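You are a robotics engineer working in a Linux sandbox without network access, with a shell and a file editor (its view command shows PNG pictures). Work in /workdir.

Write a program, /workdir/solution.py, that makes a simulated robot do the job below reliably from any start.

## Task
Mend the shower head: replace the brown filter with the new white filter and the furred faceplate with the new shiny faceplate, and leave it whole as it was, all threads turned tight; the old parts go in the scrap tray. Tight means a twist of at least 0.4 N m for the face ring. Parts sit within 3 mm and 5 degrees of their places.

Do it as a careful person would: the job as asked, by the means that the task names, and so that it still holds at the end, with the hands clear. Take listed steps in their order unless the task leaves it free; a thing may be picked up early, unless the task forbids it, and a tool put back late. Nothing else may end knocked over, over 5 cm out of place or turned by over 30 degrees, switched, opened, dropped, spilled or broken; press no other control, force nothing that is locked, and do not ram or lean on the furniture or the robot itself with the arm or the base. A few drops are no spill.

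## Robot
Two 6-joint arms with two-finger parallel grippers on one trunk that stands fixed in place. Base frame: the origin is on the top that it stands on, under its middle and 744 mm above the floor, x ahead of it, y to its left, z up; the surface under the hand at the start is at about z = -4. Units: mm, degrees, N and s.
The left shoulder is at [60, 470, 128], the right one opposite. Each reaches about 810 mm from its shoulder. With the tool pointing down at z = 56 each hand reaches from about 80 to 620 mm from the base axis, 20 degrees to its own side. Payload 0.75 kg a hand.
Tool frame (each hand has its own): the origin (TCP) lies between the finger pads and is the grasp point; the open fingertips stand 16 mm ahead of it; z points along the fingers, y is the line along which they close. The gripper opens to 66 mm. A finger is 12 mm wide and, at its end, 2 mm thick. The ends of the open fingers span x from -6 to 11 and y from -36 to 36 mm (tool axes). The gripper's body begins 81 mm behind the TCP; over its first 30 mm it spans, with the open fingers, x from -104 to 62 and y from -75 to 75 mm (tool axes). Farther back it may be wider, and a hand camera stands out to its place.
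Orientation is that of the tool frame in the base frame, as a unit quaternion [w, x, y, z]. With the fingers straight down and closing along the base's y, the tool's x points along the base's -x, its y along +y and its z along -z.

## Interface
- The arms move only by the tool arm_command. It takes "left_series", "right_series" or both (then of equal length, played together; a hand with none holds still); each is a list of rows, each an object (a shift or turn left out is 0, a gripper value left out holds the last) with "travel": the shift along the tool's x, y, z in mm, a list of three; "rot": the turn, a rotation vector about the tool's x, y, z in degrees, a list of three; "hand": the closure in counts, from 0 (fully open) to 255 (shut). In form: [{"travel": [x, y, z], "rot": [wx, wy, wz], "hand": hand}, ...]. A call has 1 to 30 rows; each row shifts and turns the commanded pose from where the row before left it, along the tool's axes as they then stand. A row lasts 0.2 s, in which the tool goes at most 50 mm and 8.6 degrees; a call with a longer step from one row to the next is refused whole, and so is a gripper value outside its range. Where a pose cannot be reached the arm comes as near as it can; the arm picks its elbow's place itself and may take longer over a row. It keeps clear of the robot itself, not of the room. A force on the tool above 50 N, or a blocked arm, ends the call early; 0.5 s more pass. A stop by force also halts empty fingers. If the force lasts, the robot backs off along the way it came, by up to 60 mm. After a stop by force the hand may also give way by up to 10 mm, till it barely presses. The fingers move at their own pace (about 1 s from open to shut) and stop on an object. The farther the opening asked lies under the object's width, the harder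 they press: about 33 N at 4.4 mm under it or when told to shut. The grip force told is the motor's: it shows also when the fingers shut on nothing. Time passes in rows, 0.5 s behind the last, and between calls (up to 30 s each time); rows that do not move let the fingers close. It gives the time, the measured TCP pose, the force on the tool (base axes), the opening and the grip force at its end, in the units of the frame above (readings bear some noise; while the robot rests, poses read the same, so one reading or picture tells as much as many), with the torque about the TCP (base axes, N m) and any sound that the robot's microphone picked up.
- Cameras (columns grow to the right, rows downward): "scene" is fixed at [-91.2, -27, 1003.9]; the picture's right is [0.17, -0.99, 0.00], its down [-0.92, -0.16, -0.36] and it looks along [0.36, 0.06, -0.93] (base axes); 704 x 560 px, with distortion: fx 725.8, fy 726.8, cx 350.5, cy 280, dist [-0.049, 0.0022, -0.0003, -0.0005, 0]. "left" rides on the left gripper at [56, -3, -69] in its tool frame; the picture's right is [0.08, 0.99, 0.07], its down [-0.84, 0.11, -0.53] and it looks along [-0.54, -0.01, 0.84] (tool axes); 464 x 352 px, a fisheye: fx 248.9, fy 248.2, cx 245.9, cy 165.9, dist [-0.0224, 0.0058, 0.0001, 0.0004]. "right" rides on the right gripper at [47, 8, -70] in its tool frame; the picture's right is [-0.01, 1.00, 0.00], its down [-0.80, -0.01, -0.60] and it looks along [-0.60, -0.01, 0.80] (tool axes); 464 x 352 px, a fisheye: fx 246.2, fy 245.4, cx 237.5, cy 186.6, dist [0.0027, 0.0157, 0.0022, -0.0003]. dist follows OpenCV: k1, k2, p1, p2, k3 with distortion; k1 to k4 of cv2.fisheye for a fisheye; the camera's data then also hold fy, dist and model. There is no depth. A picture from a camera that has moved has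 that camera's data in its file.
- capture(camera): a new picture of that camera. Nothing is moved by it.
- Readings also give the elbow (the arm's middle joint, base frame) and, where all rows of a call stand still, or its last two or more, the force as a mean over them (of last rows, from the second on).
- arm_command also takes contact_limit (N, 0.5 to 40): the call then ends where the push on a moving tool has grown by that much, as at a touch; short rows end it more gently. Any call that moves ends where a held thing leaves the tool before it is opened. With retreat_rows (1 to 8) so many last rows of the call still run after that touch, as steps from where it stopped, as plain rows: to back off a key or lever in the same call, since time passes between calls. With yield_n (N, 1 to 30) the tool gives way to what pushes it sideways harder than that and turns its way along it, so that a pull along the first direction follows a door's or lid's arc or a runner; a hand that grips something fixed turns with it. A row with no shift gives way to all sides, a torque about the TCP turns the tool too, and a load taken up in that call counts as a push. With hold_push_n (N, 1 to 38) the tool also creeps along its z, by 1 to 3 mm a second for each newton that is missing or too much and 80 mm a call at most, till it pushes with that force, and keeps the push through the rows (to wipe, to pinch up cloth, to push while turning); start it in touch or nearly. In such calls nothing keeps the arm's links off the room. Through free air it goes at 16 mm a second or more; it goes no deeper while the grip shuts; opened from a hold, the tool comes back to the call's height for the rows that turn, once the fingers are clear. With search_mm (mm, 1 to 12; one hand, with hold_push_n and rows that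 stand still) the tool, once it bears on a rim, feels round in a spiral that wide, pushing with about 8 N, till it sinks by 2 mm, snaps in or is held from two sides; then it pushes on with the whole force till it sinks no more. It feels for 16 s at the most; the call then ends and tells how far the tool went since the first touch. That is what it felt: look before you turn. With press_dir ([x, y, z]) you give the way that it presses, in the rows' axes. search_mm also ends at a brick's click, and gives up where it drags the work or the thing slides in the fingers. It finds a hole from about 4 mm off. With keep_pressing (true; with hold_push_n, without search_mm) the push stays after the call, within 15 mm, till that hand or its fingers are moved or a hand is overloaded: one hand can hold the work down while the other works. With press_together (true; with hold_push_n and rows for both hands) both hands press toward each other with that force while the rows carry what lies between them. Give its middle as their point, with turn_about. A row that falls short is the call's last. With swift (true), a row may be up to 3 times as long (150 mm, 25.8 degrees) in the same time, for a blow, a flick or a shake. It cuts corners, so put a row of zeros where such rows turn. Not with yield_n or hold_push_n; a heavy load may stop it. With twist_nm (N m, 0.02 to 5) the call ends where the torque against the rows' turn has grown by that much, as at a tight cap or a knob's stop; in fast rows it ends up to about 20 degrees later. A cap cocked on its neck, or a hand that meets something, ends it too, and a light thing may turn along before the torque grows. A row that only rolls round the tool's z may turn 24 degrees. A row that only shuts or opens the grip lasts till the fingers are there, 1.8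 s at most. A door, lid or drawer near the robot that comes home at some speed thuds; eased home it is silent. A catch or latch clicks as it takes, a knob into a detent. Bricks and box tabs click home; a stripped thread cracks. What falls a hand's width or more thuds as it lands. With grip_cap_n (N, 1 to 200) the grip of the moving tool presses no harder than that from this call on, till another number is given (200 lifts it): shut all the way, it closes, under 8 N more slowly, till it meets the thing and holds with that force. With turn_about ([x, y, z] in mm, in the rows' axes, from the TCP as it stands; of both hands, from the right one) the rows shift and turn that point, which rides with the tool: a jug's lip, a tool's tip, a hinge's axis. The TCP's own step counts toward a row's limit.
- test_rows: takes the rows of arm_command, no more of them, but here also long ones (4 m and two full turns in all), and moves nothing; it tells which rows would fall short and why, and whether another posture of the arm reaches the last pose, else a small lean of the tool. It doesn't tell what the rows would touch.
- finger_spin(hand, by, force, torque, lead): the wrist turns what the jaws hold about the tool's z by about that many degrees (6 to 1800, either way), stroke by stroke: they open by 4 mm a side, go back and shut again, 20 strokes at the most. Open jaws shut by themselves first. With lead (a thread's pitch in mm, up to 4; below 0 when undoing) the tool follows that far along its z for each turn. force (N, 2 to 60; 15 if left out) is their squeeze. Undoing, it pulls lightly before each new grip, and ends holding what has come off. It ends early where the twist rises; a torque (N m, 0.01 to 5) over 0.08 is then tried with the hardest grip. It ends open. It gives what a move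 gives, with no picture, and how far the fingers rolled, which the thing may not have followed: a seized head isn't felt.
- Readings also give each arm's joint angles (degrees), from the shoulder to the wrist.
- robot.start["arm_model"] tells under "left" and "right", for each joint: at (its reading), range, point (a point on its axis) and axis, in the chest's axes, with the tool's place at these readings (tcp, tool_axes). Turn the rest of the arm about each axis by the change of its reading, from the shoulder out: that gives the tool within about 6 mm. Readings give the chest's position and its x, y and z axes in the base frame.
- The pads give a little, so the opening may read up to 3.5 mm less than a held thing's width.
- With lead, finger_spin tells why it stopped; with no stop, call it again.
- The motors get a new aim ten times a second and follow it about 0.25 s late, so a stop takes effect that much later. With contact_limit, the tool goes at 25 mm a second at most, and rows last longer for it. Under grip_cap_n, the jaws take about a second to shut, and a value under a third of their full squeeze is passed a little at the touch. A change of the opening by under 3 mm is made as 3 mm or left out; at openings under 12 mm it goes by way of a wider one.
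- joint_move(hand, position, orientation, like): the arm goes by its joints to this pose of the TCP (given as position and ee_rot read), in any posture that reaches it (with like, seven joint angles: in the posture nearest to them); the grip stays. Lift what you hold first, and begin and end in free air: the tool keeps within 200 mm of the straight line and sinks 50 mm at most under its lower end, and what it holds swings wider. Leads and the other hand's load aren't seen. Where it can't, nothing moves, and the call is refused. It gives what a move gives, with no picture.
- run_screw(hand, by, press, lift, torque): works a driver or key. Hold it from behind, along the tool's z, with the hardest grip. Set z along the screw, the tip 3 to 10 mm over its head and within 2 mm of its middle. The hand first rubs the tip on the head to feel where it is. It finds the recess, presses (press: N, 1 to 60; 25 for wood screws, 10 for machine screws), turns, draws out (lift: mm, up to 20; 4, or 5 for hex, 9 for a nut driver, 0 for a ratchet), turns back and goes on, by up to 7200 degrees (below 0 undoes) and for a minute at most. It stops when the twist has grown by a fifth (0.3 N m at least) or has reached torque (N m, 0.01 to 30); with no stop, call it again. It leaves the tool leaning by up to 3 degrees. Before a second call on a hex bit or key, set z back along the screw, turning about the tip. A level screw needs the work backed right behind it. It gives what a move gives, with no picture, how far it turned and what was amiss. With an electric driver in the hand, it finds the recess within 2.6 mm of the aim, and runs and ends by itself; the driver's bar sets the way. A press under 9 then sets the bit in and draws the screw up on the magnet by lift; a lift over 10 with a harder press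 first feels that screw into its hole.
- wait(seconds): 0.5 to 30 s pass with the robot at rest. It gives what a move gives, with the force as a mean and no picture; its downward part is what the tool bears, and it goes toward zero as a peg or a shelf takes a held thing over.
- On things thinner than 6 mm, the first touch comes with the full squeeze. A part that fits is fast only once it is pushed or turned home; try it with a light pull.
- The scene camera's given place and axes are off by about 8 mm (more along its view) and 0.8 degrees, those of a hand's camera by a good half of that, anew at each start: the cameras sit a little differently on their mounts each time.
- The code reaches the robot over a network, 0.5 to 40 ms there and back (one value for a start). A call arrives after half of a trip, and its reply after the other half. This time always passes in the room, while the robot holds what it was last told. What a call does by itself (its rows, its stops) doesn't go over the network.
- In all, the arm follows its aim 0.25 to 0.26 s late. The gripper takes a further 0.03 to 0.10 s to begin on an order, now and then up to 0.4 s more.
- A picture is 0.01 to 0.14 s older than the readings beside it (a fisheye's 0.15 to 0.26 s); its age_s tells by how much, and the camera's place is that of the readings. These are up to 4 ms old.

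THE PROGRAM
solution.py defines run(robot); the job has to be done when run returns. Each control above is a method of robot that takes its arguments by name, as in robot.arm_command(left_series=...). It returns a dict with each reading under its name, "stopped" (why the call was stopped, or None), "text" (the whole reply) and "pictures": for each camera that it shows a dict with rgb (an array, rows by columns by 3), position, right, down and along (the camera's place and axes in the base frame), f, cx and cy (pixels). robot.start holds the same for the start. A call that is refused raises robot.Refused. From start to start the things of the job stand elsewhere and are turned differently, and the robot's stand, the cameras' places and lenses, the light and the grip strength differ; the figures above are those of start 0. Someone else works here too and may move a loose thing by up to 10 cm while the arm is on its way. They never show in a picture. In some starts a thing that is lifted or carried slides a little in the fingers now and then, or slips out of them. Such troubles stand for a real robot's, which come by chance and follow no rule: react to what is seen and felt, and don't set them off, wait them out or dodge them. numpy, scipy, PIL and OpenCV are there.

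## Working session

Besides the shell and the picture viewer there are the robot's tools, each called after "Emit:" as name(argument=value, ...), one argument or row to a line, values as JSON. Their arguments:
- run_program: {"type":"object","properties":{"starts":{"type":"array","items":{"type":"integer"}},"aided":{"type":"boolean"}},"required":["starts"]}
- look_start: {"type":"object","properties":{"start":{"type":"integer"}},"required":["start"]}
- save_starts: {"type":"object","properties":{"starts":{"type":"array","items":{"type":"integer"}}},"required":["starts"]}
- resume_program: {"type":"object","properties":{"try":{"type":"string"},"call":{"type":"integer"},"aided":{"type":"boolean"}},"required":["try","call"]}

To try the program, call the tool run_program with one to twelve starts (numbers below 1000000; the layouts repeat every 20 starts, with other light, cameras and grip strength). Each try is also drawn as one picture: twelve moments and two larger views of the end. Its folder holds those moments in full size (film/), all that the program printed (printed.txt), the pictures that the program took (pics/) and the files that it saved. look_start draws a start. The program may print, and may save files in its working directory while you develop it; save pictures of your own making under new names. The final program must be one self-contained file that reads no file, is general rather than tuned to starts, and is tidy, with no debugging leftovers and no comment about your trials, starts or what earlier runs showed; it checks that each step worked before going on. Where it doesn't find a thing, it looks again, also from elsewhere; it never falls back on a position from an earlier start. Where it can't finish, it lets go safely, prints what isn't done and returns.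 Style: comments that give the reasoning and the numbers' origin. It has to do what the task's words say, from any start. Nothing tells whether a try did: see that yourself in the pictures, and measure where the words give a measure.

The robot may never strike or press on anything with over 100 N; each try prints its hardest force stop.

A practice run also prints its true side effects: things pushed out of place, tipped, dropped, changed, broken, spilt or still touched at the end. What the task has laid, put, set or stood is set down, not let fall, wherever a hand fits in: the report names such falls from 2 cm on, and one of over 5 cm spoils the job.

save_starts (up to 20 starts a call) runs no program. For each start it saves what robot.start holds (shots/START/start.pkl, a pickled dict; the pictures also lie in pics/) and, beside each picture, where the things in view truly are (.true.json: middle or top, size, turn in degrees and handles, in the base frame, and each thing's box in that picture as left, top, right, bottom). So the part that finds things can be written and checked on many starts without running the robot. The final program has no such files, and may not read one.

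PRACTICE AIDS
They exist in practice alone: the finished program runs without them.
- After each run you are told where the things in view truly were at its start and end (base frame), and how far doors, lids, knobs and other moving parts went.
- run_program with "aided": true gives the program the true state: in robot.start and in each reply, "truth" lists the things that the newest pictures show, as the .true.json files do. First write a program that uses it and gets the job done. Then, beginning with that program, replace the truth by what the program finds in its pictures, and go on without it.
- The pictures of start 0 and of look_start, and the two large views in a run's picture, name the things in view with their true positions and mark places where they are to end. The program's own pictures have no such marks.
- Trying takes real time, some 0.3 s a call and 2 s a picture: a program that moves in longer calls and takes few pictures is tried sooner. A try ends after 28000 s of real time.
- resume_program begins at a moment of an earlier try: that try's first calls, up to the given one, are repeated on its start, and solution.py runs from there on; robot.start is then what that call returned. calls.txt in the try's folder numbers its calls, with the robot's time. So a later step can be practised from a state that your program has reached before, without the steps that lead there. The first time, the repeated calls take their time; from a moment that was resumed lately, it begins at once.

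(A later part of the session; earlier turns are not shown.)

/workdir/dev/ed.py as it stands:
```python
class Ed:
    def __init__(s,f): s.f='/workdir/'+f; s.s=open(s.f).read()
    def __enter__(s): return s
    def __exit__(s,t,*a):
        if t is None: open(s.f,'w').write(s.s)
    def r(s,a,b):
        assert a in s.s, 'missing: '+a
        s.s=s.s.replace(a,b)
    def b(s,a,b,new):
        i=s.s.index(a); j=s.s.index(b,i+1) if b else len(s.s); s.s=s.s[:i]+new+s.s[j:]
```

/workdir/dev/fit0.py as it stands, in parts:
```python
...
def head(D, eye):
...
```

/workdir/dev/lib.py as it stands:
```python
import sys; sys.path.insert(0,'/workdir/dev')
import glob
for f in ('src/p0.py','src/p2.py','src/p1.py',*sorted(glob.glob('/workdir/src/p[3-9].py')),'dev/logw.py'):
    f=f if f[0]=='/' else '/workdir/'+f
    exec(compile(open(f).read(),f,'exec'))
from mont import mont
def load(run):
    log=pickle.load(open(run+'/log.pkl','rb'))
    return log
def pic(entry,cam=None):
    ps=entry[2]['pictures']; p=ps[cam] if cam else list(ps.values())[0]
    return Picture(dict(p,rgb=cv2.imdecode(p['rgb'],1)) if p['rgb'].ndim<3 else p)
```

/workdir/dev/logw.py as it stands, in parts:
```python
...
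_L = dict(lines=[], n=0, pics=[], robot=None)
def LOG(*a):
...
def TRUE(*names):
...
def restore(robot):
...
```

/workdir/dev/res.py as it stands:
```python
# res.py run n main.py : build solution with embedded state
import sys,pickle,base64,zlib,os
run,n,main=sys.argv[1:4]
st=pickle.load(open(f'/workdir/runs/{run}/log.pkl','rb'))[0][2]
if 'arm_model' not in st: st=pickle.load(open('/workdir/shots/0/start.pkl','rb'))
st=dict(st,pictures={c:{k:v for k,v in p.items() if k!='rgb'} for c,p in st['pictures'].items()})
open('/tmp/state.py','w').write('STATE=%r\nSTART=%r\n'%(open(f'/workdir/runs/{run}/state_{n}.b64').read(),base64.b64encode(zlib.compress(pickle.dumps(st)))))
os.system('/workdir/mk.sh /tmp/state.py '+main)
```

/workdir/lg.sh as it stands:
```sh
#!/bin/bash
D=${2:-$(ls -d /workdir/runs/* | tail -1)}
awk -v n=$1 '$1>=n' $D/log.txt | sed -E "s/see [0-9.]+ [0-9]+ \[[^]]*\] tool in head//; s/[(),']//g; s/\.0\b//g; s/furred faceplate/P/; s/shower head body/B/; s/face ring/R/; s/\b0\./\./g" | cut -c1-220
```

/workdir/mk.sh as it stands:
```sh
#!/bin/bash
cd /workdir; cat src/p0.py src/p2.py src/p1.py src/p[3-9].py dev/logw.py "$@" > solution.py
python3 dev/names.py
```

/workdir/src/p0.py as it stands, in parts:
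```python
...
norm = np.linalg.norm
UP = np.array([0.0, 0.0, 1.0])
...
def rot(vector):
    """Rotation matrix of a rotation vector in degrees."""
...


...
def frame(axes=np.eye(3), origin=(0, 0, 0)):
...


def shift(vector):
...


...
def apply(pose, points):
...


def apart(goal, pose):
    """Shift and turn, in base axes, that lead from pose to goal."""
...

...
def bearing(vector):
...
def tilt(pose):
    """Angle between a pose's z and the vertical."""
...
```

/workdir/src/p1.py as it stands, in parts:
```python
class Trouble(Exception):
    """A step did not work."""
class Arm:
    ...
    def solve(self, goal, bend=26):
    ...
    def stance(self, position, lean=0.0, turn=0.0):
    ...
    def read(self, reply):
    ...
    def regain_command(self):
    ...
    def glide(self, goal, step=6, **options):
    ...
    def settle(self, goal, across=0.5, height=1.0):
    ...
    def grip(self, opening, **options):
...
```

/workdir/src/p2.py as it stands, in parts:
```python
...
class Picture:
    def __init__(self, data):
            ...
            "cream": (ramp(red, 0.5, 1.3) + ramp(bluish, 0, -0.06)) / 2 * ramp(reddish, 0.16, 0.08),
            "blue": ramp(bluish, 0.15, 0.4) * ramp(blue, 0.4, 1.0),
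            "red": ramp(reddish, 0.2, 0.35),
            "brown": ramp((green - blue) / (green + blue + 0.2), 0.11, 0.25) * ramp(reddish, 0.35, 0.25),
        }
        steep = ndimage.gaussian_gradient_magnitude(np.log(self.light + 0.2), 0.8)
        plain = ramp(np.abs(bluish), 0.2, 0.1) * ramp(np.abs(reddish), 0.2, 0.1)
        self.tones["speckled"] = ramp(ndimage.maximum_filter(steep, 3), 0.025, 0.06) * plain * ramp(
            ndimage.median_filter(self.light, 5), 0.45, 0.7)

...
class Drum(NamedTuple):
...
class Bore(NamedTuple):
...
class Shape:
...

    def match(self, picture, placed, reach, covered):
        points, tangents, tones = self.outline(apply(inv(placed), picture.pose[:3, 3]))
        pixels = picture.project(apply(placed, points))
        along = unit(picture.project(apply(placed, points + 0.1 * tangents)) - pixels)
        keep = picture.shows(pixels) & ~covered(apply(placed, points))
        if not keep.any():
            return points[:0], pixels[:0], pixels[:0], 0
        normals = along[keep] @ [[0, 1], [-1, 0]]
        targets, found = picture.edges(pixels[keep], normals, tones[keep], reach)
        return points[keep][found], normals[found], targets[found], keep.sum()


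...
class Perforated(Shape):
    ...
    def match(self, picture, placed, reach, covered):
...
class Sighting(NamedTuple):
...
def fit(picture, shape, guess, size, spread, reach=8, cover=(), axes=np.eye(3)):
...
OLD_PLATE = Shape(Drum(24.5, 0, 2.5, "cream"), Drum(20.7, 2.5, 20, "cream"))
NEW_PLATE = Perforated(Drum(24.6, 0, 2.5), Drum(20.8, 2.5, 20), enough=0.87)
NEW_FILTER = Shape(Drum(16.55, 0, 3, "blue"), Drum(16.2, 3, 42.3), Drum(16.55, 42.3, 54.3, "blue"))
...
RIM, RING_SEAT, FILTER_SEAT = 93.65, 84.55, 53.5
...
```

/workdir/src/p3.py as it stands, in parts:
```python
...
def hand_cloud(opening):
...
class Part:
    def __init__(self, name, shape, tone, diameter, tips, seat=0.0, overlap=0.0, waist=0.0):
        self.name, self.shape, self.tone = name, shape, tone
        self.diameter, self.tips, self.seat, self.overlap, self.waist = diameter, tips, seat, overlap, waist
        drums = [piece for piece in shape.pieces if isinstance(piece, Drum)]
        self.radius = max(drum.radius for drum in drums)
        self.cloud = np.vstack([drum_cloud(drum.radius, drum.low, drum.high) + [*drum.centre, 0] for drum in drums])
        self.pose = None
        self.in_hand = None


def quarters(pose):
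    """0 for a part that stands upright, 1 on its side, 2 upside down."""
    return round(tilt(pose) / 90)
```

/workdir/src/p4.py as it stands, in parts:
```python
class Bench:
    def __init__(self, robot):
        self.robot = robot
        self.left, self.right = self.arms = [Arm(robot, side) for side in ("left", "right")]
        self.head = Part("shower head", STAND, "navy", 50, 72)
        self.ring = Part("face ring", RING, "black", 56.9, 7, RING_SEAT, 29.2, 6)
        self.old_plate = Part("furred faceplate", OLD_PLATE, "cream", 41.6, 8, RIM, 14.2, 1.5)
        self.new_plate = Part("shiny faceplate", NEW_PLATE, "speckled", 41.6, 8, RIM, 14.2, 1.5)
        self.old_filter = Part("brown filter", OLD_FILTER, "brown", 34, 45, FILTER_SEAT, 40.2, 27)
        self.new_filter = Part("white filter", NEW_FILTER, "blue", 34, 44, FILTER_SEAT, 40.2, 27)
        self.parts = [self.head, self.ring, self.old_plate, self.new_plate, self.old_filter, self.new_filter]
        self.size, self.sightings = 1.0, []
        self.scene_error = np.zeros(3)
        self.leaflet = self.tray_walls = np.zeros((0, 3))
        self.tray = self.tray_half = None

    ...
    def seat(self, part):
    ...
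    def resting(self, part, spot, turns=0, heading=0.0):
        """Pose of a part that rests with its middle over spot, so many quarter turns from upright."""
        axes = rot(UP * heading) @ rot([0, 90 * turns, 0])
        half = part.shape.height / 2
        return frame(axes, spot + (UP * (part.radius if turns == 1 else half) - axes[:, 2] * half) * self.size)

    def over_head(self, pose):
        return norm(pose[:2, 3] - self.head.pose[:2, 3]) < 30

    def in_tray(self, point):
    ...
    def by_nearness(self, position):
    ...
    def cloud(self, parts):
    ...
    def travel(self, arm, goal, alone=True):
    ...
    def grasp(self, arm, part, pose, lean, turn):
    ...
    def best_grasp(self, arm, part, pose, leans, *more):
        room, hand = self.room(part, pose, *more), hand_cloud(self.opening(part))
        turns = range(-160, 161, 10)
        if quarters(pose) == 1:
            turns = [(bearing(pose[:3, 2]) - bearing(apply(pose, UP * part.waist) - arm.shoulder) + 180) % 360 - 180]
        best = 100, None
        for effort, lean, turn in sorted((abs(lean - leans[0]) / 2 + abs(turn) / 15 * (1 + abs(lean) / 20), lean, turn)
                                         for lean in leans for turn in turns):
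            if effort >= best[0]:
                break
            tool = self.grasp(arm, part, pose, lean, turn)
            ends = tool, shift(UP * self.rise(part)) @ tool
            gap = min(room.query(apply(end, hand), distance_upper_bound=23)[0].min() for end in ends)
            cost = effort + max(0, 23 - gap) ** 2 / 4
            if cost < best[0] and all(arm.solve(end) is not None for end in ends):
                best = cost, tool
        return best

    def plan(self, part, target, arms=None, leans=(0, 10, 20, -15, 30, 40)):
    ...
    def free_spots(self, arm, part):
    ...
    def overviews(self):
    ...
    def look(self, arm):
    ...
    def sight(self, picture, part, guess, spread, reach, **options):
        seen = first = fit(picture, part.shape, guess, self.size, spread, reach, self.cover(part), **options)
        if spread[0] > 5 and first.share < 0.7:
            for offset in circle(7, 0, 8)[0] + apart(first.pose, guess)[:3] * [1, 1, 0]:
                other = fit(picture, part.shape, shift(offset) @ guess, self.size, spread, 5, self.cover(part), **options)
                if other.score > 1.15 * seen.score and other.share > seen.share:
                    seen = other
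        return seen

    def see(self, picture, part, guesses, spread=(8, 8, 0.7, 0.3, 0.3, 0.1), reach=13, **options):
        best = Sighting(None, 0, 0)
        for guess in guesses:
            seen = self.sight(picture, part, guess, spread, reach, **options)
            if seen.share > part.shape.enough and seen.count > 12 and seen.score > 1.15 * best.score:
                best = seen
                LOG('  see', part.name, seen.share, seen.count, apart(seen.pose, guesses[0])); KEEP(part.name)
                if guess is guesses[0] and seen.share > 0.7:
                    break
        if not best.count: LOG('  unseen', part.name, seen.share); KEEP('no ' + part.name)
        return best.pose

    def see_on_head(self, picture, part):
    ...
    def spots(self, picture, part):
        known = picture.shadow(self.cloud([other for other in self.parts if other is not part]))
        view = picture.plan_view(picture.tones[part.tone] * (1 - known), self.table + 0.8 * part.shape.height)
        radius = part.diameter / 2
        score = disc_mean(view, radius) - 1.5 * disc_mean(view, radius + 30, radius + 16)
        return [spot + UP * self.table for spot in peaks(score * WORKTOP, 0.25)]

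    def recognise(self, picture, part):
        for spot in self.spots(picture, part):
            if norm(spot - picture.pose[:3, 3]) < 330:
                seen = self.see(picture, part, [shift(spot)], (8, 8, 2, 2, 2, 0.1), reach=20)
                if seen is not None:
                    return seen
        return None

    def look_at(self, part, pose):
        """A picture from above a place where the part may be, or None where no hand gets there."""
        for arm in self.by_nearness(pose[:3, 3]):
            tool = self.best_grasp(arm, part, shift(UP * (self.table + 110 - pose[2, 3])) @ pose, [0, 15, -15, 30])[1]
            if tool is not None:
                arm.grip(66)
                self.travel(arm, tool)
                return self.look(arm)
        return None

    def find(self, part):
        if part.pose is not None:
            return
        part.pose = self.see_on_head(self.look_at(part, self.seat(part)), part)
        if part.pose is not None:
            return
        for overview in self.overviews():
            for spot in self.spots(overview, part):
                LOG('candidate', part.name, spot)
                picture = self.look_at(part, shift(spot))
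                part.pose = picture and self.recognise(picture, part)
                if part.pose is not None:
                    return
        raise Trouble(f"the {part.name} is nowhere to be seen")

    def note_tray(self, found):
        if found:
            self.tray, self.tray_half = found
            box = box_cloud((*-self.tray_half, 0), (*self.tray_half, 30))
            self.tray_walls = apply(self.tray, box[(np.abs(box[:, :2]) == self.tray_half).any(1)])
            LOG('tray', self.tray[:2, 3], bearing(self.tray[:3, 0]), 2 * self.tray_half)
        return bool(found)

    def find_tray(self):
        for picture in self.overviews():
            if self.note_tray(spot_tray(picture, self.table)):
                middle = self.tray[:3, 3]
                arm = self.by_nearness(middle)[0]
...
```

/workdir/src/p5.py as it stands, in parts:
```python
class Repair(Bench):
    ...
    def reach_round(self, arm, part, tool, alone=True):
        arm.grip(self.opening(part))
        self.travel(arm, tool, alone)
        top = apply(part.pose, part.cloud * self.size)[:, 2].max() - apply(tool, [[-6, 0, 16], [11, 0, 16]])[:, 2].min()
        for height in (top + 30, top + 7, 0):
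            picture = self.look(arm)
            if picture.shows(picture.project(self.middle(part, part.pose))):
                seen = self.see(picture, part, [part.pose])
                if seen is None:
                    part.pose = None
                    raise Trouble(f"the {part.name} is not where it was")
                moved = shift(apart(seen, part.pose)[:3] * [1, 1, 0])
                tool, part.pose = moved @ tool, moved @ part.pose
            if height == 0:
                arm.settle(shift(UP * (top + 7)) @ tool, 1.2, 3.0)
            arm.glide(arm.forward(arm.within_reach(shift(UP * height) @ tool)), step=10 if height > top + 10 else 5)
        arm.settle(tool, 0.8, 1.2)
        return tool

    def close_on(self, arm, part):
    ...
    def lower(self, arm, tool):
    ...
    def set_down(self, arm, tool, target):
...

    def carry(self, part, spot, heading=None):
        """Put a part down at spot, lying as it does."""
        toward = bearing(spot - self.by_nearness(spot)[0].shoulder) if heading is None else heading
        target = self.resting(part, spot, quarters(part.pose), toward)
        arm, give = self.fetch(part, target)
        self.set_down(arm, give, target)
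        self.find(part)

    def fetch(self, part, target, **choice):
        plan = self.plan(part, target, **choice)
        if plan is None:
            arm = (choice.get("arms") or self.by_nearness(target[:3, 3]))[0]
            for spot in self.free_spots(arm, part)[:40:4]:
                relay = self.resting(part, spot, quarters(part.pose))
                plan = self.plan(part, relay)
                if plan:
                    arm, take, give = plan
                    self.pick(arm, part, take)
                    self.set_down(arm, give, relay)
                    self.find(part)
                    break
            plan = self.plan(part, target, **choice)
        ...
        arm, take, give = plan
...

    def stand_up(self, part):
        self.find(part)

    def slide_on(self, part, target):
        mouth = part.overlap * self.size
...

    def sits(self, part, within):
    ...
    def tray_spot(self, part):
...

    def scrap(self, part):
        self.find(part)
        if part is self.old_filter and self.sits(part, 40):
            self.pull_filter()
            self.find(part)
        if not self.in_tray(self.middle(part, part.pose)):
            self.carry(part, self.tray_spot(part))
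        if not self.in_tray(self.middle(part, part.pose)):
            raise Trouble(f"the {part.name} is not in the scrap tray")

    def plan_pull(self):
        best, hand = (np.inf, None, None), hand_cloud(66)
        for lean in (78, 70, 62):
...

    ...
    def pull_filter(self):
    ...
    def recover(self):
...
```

```bash
cd /workdir && cat > /tmp/ed1.py <<'E'
import sys; sys.path.insert(0,'/workdir/dev')
from ed import Ed
with Ed('src/p2.py') as e:
    e.r('''    def match(self, picture, placed, reach, covered):
        holes = self.HOLES
''', '''    def match(self, picture, placed, reach, covered):
        if placed[2, 2] < 0.5:
            return super().match(picture, placed, reach, covered)
        holes = self.HOLES
''')
    e.r('Perforated(Drum(24.6, 0, 2.5), Drum(20.8, 2.5, 20), enough=0.87)',
        'Perforated(Drum(24.6, 0, 2.5, "any"), Drum(20.8, 2.5, 20, "any"), Bore(18.5, 0, 0, 1, "any"), enough=0.87)')
with Ed('src/p3.py') as e:
    e.r("seat=0.0, overlap=0.0, waist=0.0):", "seat=0.0, overlap=0.0, waist=0.0, mark=0.0, cant=0.0):")
    e.r("        drums = [", "        self.mark, self.cant = mark, cant\n        drums = [")
with Ed('src/p4.py') as e:
    e.r("RING_SEAT, 29.2, 6)", "RING_SEAT, 29.2, 8.5, 8)")
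    e.r("RIM, 14.2, 1.5)", "RIM, 14.2, 1.5, 10, 12)")
    e.r("45, FILTER_SEAT, 40.2, 27)", "45, FILTER_SEAT, 40.2, 27, 27)")
    e.r("44, FILTER_SEAT, 40.2, 27)", "44, FILTER_SEAT, 40.2, 27, 48)")
    e.b("        axes = rot(UP * heading) @ rot([0, 90 * turns, 0])", "    def over_head", '''        pose = frame(rot(UP * heading) @ rot([0, 90 * turns + part.cant * (turns == 1), 0]))
        lowest = apply(pose, part.cloud * self.size)[:, 2].min()
        return shift(spot - [*self.middle(part, pose)[:2], lowest]) @ pose

''')
    e.r('''            turns = [(bearing(pose[:3, 2]) - bearing(apply(pose, UP * part.waist) - arm.shoulder) + 180) % 360 - 180]
''', '''            along = (bearing(pose[:3, 2]) - bearing(apply(pose, UP * part.waist) - arm.shoulder)) % 180
            turns = along, along - 180
''')
    e.r('''        seen = first = fit(picture''', '''        if spread[0] > 5 and quarters(guess) == 1:
            spread = *spread[:5], 10
        seen = first = fit(picture''')
    e.r("if seen.share > part.shape.enough and seen.count > 12 and seen.score > 1.15 * best.score:", "if part.matches(seen) and seen.score > 1.15 * best.score:")
    e.b("    def recognise(", "    def look_at(", '''    def recognise(self, picture, part, spot):
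        eye, best = picture.pose[:3, 3], Sighting(None, 0, 0)
        ray = spot + UP * 0.8 * part.shape.height - eye
        shares = []
        for turns, heading in [(0, 0), (2, 0)] + [(1, heading) for heading in range(0, 360, 20)]:
            guess = self.resting(part, spot, turns, heading)
            if turns == 1:
                mark = apply(guess, UP * part.mark * self.size)
                guess = shift(eye + ray * (mark[2] - eye[2]) / ray[2] - mark) @ guess
            seen = self.sight(picture, part, guess, (8, 8, 1.5, 0.7, 0.7, 0.1), 20)
            shares.append(seen.share)
            if part.matches(seen) and seen.share > best.share + 0.03:
                best = seen
            if best.share > 0.85:
                break
        LOG('  recognised', part.name, np.array(shares[:2]), max(shares[2:], default=0), best.pose is not None and self.middle(part, best.pose))
        return best.pose

''')
    e.b("    def look_at(", "    def note_tray(", '''    def look_at(self, part, pose):
        """A picture from above a place where the part may be, or None where no hand gets there."""
        middle = self.middle(part, pose)
        room, hand = cKDTree(self.cloud([])), hand_cloud(66)
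        for arm in self.by_nearness(middle):
            for turn in sorted(range(-150, 151, 15), key=abs):
                if self.over_head(pose):
                    tool = arm.stance(middle + UP * (self.table + 160 * self.size - middle[2]), 0, turn)
                else:
                    tool = arm.stance(middle, 0, turn) @ shift([70, 0, -160] - arm.mount[:3, 3])
                ends = tool, shift(UP * 70) @ tool
                room = cKDTree(self.cloud([] if self.over_head(pose) else self.parts))
                if all(arm.solve(end) is not None and room.query(apply(end, hand))[0].min() > 15 for end in ends):
                    arm.grip(66)
                    self.travel(arm, tool)
                    arm.glide(tool, step=15)
                    return self.look(arm)
        return None

    def find(self, part):
        if part.pose is not None:
            return
        picture = self.look_at(part, self.seat(part))
        part.pose = picture and self.see_on_head(picture, part)
        if part.pose is not None:
            return
        for overview in self.overviews():
            for rough in self.spots(overview, part):
                LOG('candidate', part.name, rough)
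                picture = self.look_at(part, shift(rough))
                for spot in self.spots(picture, part) if picture else []:
                    part.pose = self.recognise(picture, part, spot) if norm(spot - rough) < 60 else None
                    if part.pose is not None:
                        return
        raise Trouble(f"the {part.name} is nowhere to be seen")

''')
    e.r("        room, hand = cKDTree(self.cloud([])), hand_cloud(66)\n", "        room, hand = cKDTree(self.cloud([] if self.over_head(pose) else self.parts)), hand_cloud(66)\n")
    e.r("                room = cKDTree(self.cloud([] if self.over_head(pose) else self.parts))\n", "")
    e.r("                ends = tool, shift(UP * 70) @ tool\n", "                ends = tool, shift(UP * (self.table + 160 - tool[2, 3])) @ tool\n")
with Ed('src/p3.py') as e:
    e.r('''        self.in_hand = None

''', '''        self.in_hand = None

    def matches(self, seen):
        return seen.count > 12 and seen.share > (0.55 if quarters(seen.pose) else self.shape.enough)

''')
with Ed('src/p5.py') as e:
    e.r("moved = shift(apart(seen, part.pose)[:3] * [1, 1, 0])", "moved = shift((self.middle(part, seen) - self.middle(part, part.pose)) * [1, 1, 0])")
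    e.b("    def carry(", "    def fetch(", '''    def carry(self, part, spot, heading, **choice):
        """Put a part down at spot, lying as it does."""
        turns = quarters(part.pose)
        arm, give = self.fetch(part, self.resting(part, spot, turns, heading), **choice)
        self.set_down(arm, give, self.resting(part, spot, turns, bearing((give @ part.in_hand)[:3, 2])))
        self.find(part)

''')
    e.b("                relay = self.resting(", "            plan = self.plan(part, target, **choice)\n        if plan is None or", '''                if self.plan(part, self.resting(part, spot, quarters(part.pose))):
                    self.carry(part, spot, 0)
                    break
''')
    e.b("    def stand_up(", "    def slide_on(", '''    def tipping_place(self, part):
        room, hand = cKDTree(self.cloud([other for other in self.parts if other is not part])), hand_cloud(66)
        for gap in (30, 12):
            for arm in self.by_nearness(part.pose[:3, 3]):
                for turn in (0, 30, -30, 60, -60):
                    for spot in self.free_spots(arm, part):
                        tools = [arm.stance(spot + UP * 20, lean, turn) for lean in (55, 25, 0, -25, -47)]
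                        if (all(room.query(apply(tool, hand), distance_upper_bound=gap)[0].min() > gap for tool in tools)
                                and all(arm.solve(shift(UP * z) @ tool) is not None for tool in tools for z in (0, 35))):
                            return arm, spot, bearing(spot - arm.shoulder) + turn
        raise Trouble(f"there is no room to stand the {part.name} up")

    def stand_up(self, part):
        self.find(part)
        if not quarters(part.pose):
            return
        arm, spot, ahead = self.tipping_place(part)
        LOG('tipping place', arm.side, spot, ahead)
        self.carry(part, spot, ahead)
        turns = quarters(part.pose)
        heading = bearing(part.pose[:3, 2]) if turns == 1 else ahead + 180
        outward = np.cos(np.radians(heading - ahead)) > 0
        spot = np.r_[self.middle(part, part.pose)[:2], self.table]
        turn = (heading - bearing(spot - arm.shoulder) + 180 * outward) % 360 - 180
        before, after = (-43, 52) if outward else (52, -43)
        part.pose = self.resting(part, spot, turns, heading)
        self.reach_round(arm, part, self.grasp(arm, part, part.pose, 0, turn))
        for left in range(turns - 1, -1, -1):
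            target = self.resting(part, np.r_[self.middle(part, part.pose)[:2], self.table], left, heading)
            angle = min(tilt(part.pose) - tilt(target), 95) * np.sign(after - before)
            take = self.grasp(arm, part, part.pose, 4.5 - angle / 2, turn)
            arm.glide(take)
            arm.settle(take, 1.2, 1.2)
            TRUE(part.name)
            self.close_on(arm, part)
            give = take @ frame(rot([0, -angle, 0]))
            give = shift(self.middle(part, target) - self.middle(part, give @ part.in_hand)) @ give
            arm.glide(shift(UP * 25) @ take)
            arm.glide(shift(UP * 20) @ give)
            arm.glide(shift(UP * 10) @ give)
            TRUE(part.name)
            self.lower(arm, shift(UP * 4) @ give)
            TRUE(part.name)
            part.pose = shift((self.middle(part, part.pose) - self.middle(part, target)) * [1, 1, 0]) @ target
        arm.glide(shift(UP * 70) @ arm.pose)
        picture = self.look_at(part, part.pose)
        part.pose = picture and self.recognise(picture, part, part.pose[:3, 3])
        if part.pose is None or quarters(part.pose):
            raise Trouble(f"the {part.name} does not stand upright")

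''')
    e.b("    def scrap(", "    def plan_pull(", '''    def scrap(self, part):
        self.find(part)
        spot, across = self.tray_spot(part), bearing(self.tray[:3, 1])
        if part is self.old_filter and self.sits(part, 40):
            self.pull_filter()
        elif not self.in_tray(self.middle(part, part.pose)) or self.plan(part, self.resting(part, spot, quarters(part.pose), across)):
            self.carry(part, spot, across)
        self.find(part)
        if not self.in_tray(self.middle(part, part.pose)):
            raise Trouble(f"the {part.name} is not in the scrap tray")

''')
E
python3 /tmp/ed1.py; cat > /tmp/rec.py <<'E'
exec(open('/workdir/dev/lib.py').read())
import time
log=load('runs/045_start114'); out,size,head=pickle.load(open('runs/045_start114/views.pkl','rb'))
class R: start=load('runs/043_start114')[0][2]
B=Repair(R); B.size=size; B.head.pose=head
for name,n,pose,blind,c in out:
    P=pic(log[n]); P.pose=pose; P.blind=blind; part=[p for p in B.parts if p.name==name][0]; _L['dbg']=[]; t=time.time()
    sp=[(s,v) for s,v in zip(B.spots(P,part),_L['dbg']) if norm(s-c)<60]
    if not sp: print(name,'no spot'); continue
    B.recognise(P,part,sp[0][0]); print('%.2f'%sp[0][1],_L['lines'][-1][13:],'%.1fs'%(time.time()-t))
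P=pic(log[4])
for part in (B.new_plate,B.ring,B.new_filter): _L['dbg']=[]; print(part.name,B.spots(P,part),np.array(_L['dbg']))
E
python3 /tmp/rec.py
```

```text
shiny faceplate no spot
0.63 shiny faceplate [0.23 0.65] 0.58 [104.65 -80.96 4.02] 2.4s
shiny faceplate no spot
0.44 shiny faceplate [0.22 0.85] 0.54 [104.77 -80.99 4.2 ] 2.3s
0.63 shiny faceplate [0.16 0.8 ] 0.54 [103.91 -81.1 4.7 ] 2.4s
shiny faceplate no spot
shiny faceplate no spot
0.82 face ring [0.72 0.39] 0.33 [ 208.39 -176.77 3.19] 2.1s
0.83 face ring [0.79 0.45] 0.35 [ 208.41 -176.97 2.67] 2.2s
0.78 face ring [0.65 0.4 ] 0.29 [ 208.65 -176.96 4.13] 2.2s
0.83 face ring [0.71 0.38] 0.35 [ 208.3 -176.85 3.95] 2.2s
0.86 face ring [0.79 0.41] 0.35 [ 208.04 -176.32 3.5 ] 2.2s
0.85 face ring [0.77 0.41] 0.35 [ 207.93 -177.03 3.76] 2.1s
0.83 face ring [0.67 0.4 ] 0.32 [ 208.08 -176.85 3.6 ] 2.2s
0.27 white filter [0.16 0. ] 0.60 [ 254.43 -162.79 9. ] 1.3s
0.29 white filter [0.15 0.14] 0.68 [ 254.5 -162.63 8.84] 1.5s
0.27 white filter [0.25 0.21] 0.84 [ 254.14 -162.66 9.07] 1.0s
0.26 white filter [0.07 0.12] 0.86 [ 254.06 -163.32 8.73] 1.0s
white filter no spot
0.26 white filter [0.19 0.17] 0.85 [ 254.55 -162.82 8.77] 1.0s
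0.27 white filter [0.16 0.12] 0.84 [ 254.2 -162.97 8.6 ] 1.0s
shiny faceplate [array([137.5 , -85.  ,  -4.58]), array([287.5 ,  -5.  ,  -4.58]), array([ 397.5 , -162.5 ,   -4.58]), array([460.  , -55.  ,  -4.58])] [0.8  0.51 0.5  0.49]
face ring [array([ 232.5 , -182.5 ,   -4.58]), array([435.  , -42.5 ,  -4.58]), array([275.  ,  60.  ,  -4.58]), array([425.  ,  92.5 ,  -4.58])] [0.85 0.41 0.29 0.27]
white filter [array([ 257.5 , -135.  ,   -4.58]), array([ 275.  , -192.5 ,   -4.58])] [0.44 0.26]
```

```bash
cd /workdir && sed -i 's/peaks(score \* WORKTOP, 0.25)/peaks(score * WORKTOP, 0.14)/; s/for spot in self.spots(picture, part) if picture else \[\]:/for spot in self.spots(picture, part) + [rough] if picture else []:/' src/p4.py && sed -i 's/ndimage.median_filter(self.light, 5), 0.45, 0.7)/ndimage.median_filter(self.light, 5), 0.35, 0.55)/' src/p2.py && python3 /tmp/rec.py | grep -v 'face ring \[0' | cut -c1-200; cat > dev/e13.py <<'E'
def main(robot):
    self = restore(robot)
    for a in self.arms: a.regain_command()
    for part in (self.new_plate, self.ring, self.new_filter): part.pose = None
    self.find(self.ring)
    for part in (self.new_filter, self.new_plate, self.ring):
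        for k in range(2):
            try: self.stand_up(part); TRUE(part.name); break
            except Trouble as e: LOG('TROUBLE', e); TRUE(part.name); self.recover()
E
python3 dev/res.py 043_start114 117 dev/e13.py
```

```text
0.60 shiny faceplate [0.19 0.73] 0.59 [105.05 -80.93 3.8 ] 2.2s
0.76 shiny faceplate [0.23 0.63] 0.58 [104.61 -81. 4.07] 2.3s
0.49 shiny faceplate [0.18 0.76] 0.54 [105.01 -81.37 4.75] 2.2s
0.56 shiny faceplate [0.22 0.85] 0.52 [104.78 -80.98 4.17] 2.2s
0.75 shiny faceplate [0.16 0.8 ] 0.54 [103.89 -81.12 4.73] 2.3s
0.71 shiny faceplate [0.19 0.66] 0.59 [104.35 -81.49 4.64] 2.4s
0.51 shiny faceplate [0.24 0.78] 0.52 [105.23 -80.73 3.98] 2.3s
0.27 white filter [0.16 0. ] 0.60 [ 254.43 -162.79 9. ] 1.2s
0.29 white filter [0.15 0.14] 0.68 [ 254.5 -162.63 8.84] 1.4s
0.27 white filter [0.25 0.21] 0.84 [ 254.14 -162.66 9.07] 0.9s
0.26 white filter [0.07 0.12] 0.86 [ 254.06 -163.32 8.73] 1.0s
0.24 white filter [0.17 0.15] 0.60 [ 254.21 -165.71 10.6 ] 1.4s
0.26 white filter [0.19 0.17] 0.85 [ 254.55 -162.82 8.77] 1.0s
0.27 white filter [0.16 0.12] 0.84 [ 254.2 -162.97 8.6 ] 1.0s
shiny faceplate [array([132.5 , -82.5 ,  -4.58]), array([417.5 ,  97.5 ,  -4.58]), array([287.5 ,  -5.  ,  -4.58]), array([360.  , -20.  ,  -4.58])] [0.93 0.52 0.49 0.49]
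face ring [array([ 232.5 , -182.5 ,   -4.58]), array([435.  , -42.5 ,  -4.58]), array([275.  ,  60.  ,  -4.58]), array([425.  ,  92.5 ,  -4.58])] [0.85 0.41 0.29 0.27]
white filter [array([ 257.5 , -135.  ,   -4.58]), array([ 275.  , -192.5 ,   -4.58])] [0.44 0.26]
```

Emit:
resume_program(
  try="044_start114",
  call=202,
  aided=true,
)

```text
start 114: the program ran to its end; ended at 740 s after 160 calls; force stops 0; side effects: none; picture: runs/046_start114/film.png
truly, at the start (base frame, mm): white filter middle [235.0, -75.0, 17.0], turned -116.0 degrees; shiny faceplate middle [138.0, -203.0, 1.0], turned -162.0 degrees; face ring middle [231.0, 33.0, 78.0], turned -87.0 degrees; furred faceplate middle [231.0, 33.0, 88.0], turned -87.0 degrees; scrap top [154.0, 280.0, -4.0], turned -56.0 degrees; leaflet middle [425.0, -16.0, 115.0], turned -94.0 degrees; shower head body middle [231.0, 33.0, 39.0], turned -87.0 degrees; scrap tray middle [154.0, 280.0, 6.0], turned -56.0 degrees
truly, at the end (base frame, mm): white filter middle [260.0, -167.0, 7.0], turned -162.0 degrees; shiny faceplate middle [121.0, -152.0, 1.0], turned -84.0 degrees; face ring middle [215.0, -180.0, -1.0], turned -43.0 degrees; furred faceplate middle [230.0, 33.0, 88.0], turned -85.0 degrees; scrap top [154.0, 280.0, -4.0], turned -56.0 degrees; scrap tray middle [154.0, 280.0, 6.0], turned -56.0 degrees; shower head body middle [231.0, 33.0, 39.0], turned -85.0 degrees
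```

```bash
cd /workdir && ./lg.sh 0 | cut -c1-130 | head -90
```

```text
6 unseen R .07
8 candidate R [ 210. -175. -4.58]
11 recognised R [.79 .36] .30 [ 209.01 -176.4 2.68]
16 unseen white filter .00
18 candidate white filter [ 237.5 -127.5 -4.58]
21 recognised white filter [.2 .16] .82 [ 254.62 -162.02 8.64]
21 tipping place right [ 100. -180. -4.58] 82.19
21 TROUBLE no hand can carry the white filter to its place
22 truth [white filter [260 -167 7] -162 90]
30 tipping place right [ 100. -180. -4.58] 82.19
30 TROUBLE no hand can carry the white filter to its place
31 truth [white filter [260 -167 7] -162 90]
40 unseen shiny faceplate .28
42 candidate shiny faceplate [112.5 -75. -4.58]
45 recognised shiny faceplate [.23 .61] .52 [104.87 -80.63 4.36]
45 tipping place right [ 100. -180. -4.58] 82.19
45 plan shiny faceplate 1.33 right .00
49 see shiny faceplate .79 73 [ .34 -.56 .17 .02 .01 . ]
51 see shiny faceplate .75 69 [-.59 2.13 -.27 -.04 -.04 -. ]
53 see shiny faceplate .74 68 [-.02 .26 -.46 -.04 -.05 -. ]
58 closed shiny faceplate -1.29
62 see shiny faceplate .67 54 [ .05 .21 -1.89 .74 .23 -. ]
64 see shiny faceplate .63 52 [-.03 .26 -.7 .94 .04 -.01]
69 down shiny faceplate 7 [-.35 1.21 -3.4 ] [-.67 -1.52 13.04]
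73 see shiny faceplate .59 54 [ .04 .44 -.52 -.03 .03 -. ]
75 see shiny faceplate .74 68 [-.3 -2.03 -.18 . . . ]
77 see shiny faceplate .72 66 [-.02 1.75 -1.02 -.07 -. -. ]
79 see shiny faceplate .68 63 [ .11 .46 -1.02 -.07 -.04 -. ]
92 truth [shiny faceplate [105 -184 1] -93 180]
94 closed shiny faceplate -1.59
96 ! arm_command 594.80 {right hand out of reach approached as far as the arm can: "row 2 row 2: the arm cant take that pose from 
97 ! arm_command 595.50 {right hand out of reach approached as far as the arm can: "row 1 row 1: the arm cant take that pose from 
98 truth [shiny faceplate [106 -183 28] -92 178]
99 ! arm_command 597.30 {right hand out of reach approached as far as the arm can: "row 5 row 5: the arm would meet the robots bod
99 down shiny faceplate -2 [ 7.88 -18.05 23.66] [-2.6 3.5 3.6]
113 truth [shiny faceplate [121 -152 1] -84 180]
114 ! arm_command 675.70 {right hand out of reach approached as far as the arm can: "row 1 row 1: the arm would meet the robots bo
115 ! arm_command 676.50 {right hand out of reach approached as far as the arm can: "row 1 row 1: the arm would meet the robots bo
138 TROUBLE the right hand does not get to its place
139 truth [shiny faceplate [121 -152 1] -84 180]
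148 tipping place right [ 100. -180. -4.58] 82.19
148 plan shiny faceplate .15 right .00
150 unseen shiny faceplate .49
150 TROUBLE the shiny faceplate is not where it was
151 truth [shiny faceplate [121 -152 1] -84 180]
160 truth [R [215 -180 -1] -43 0]
```

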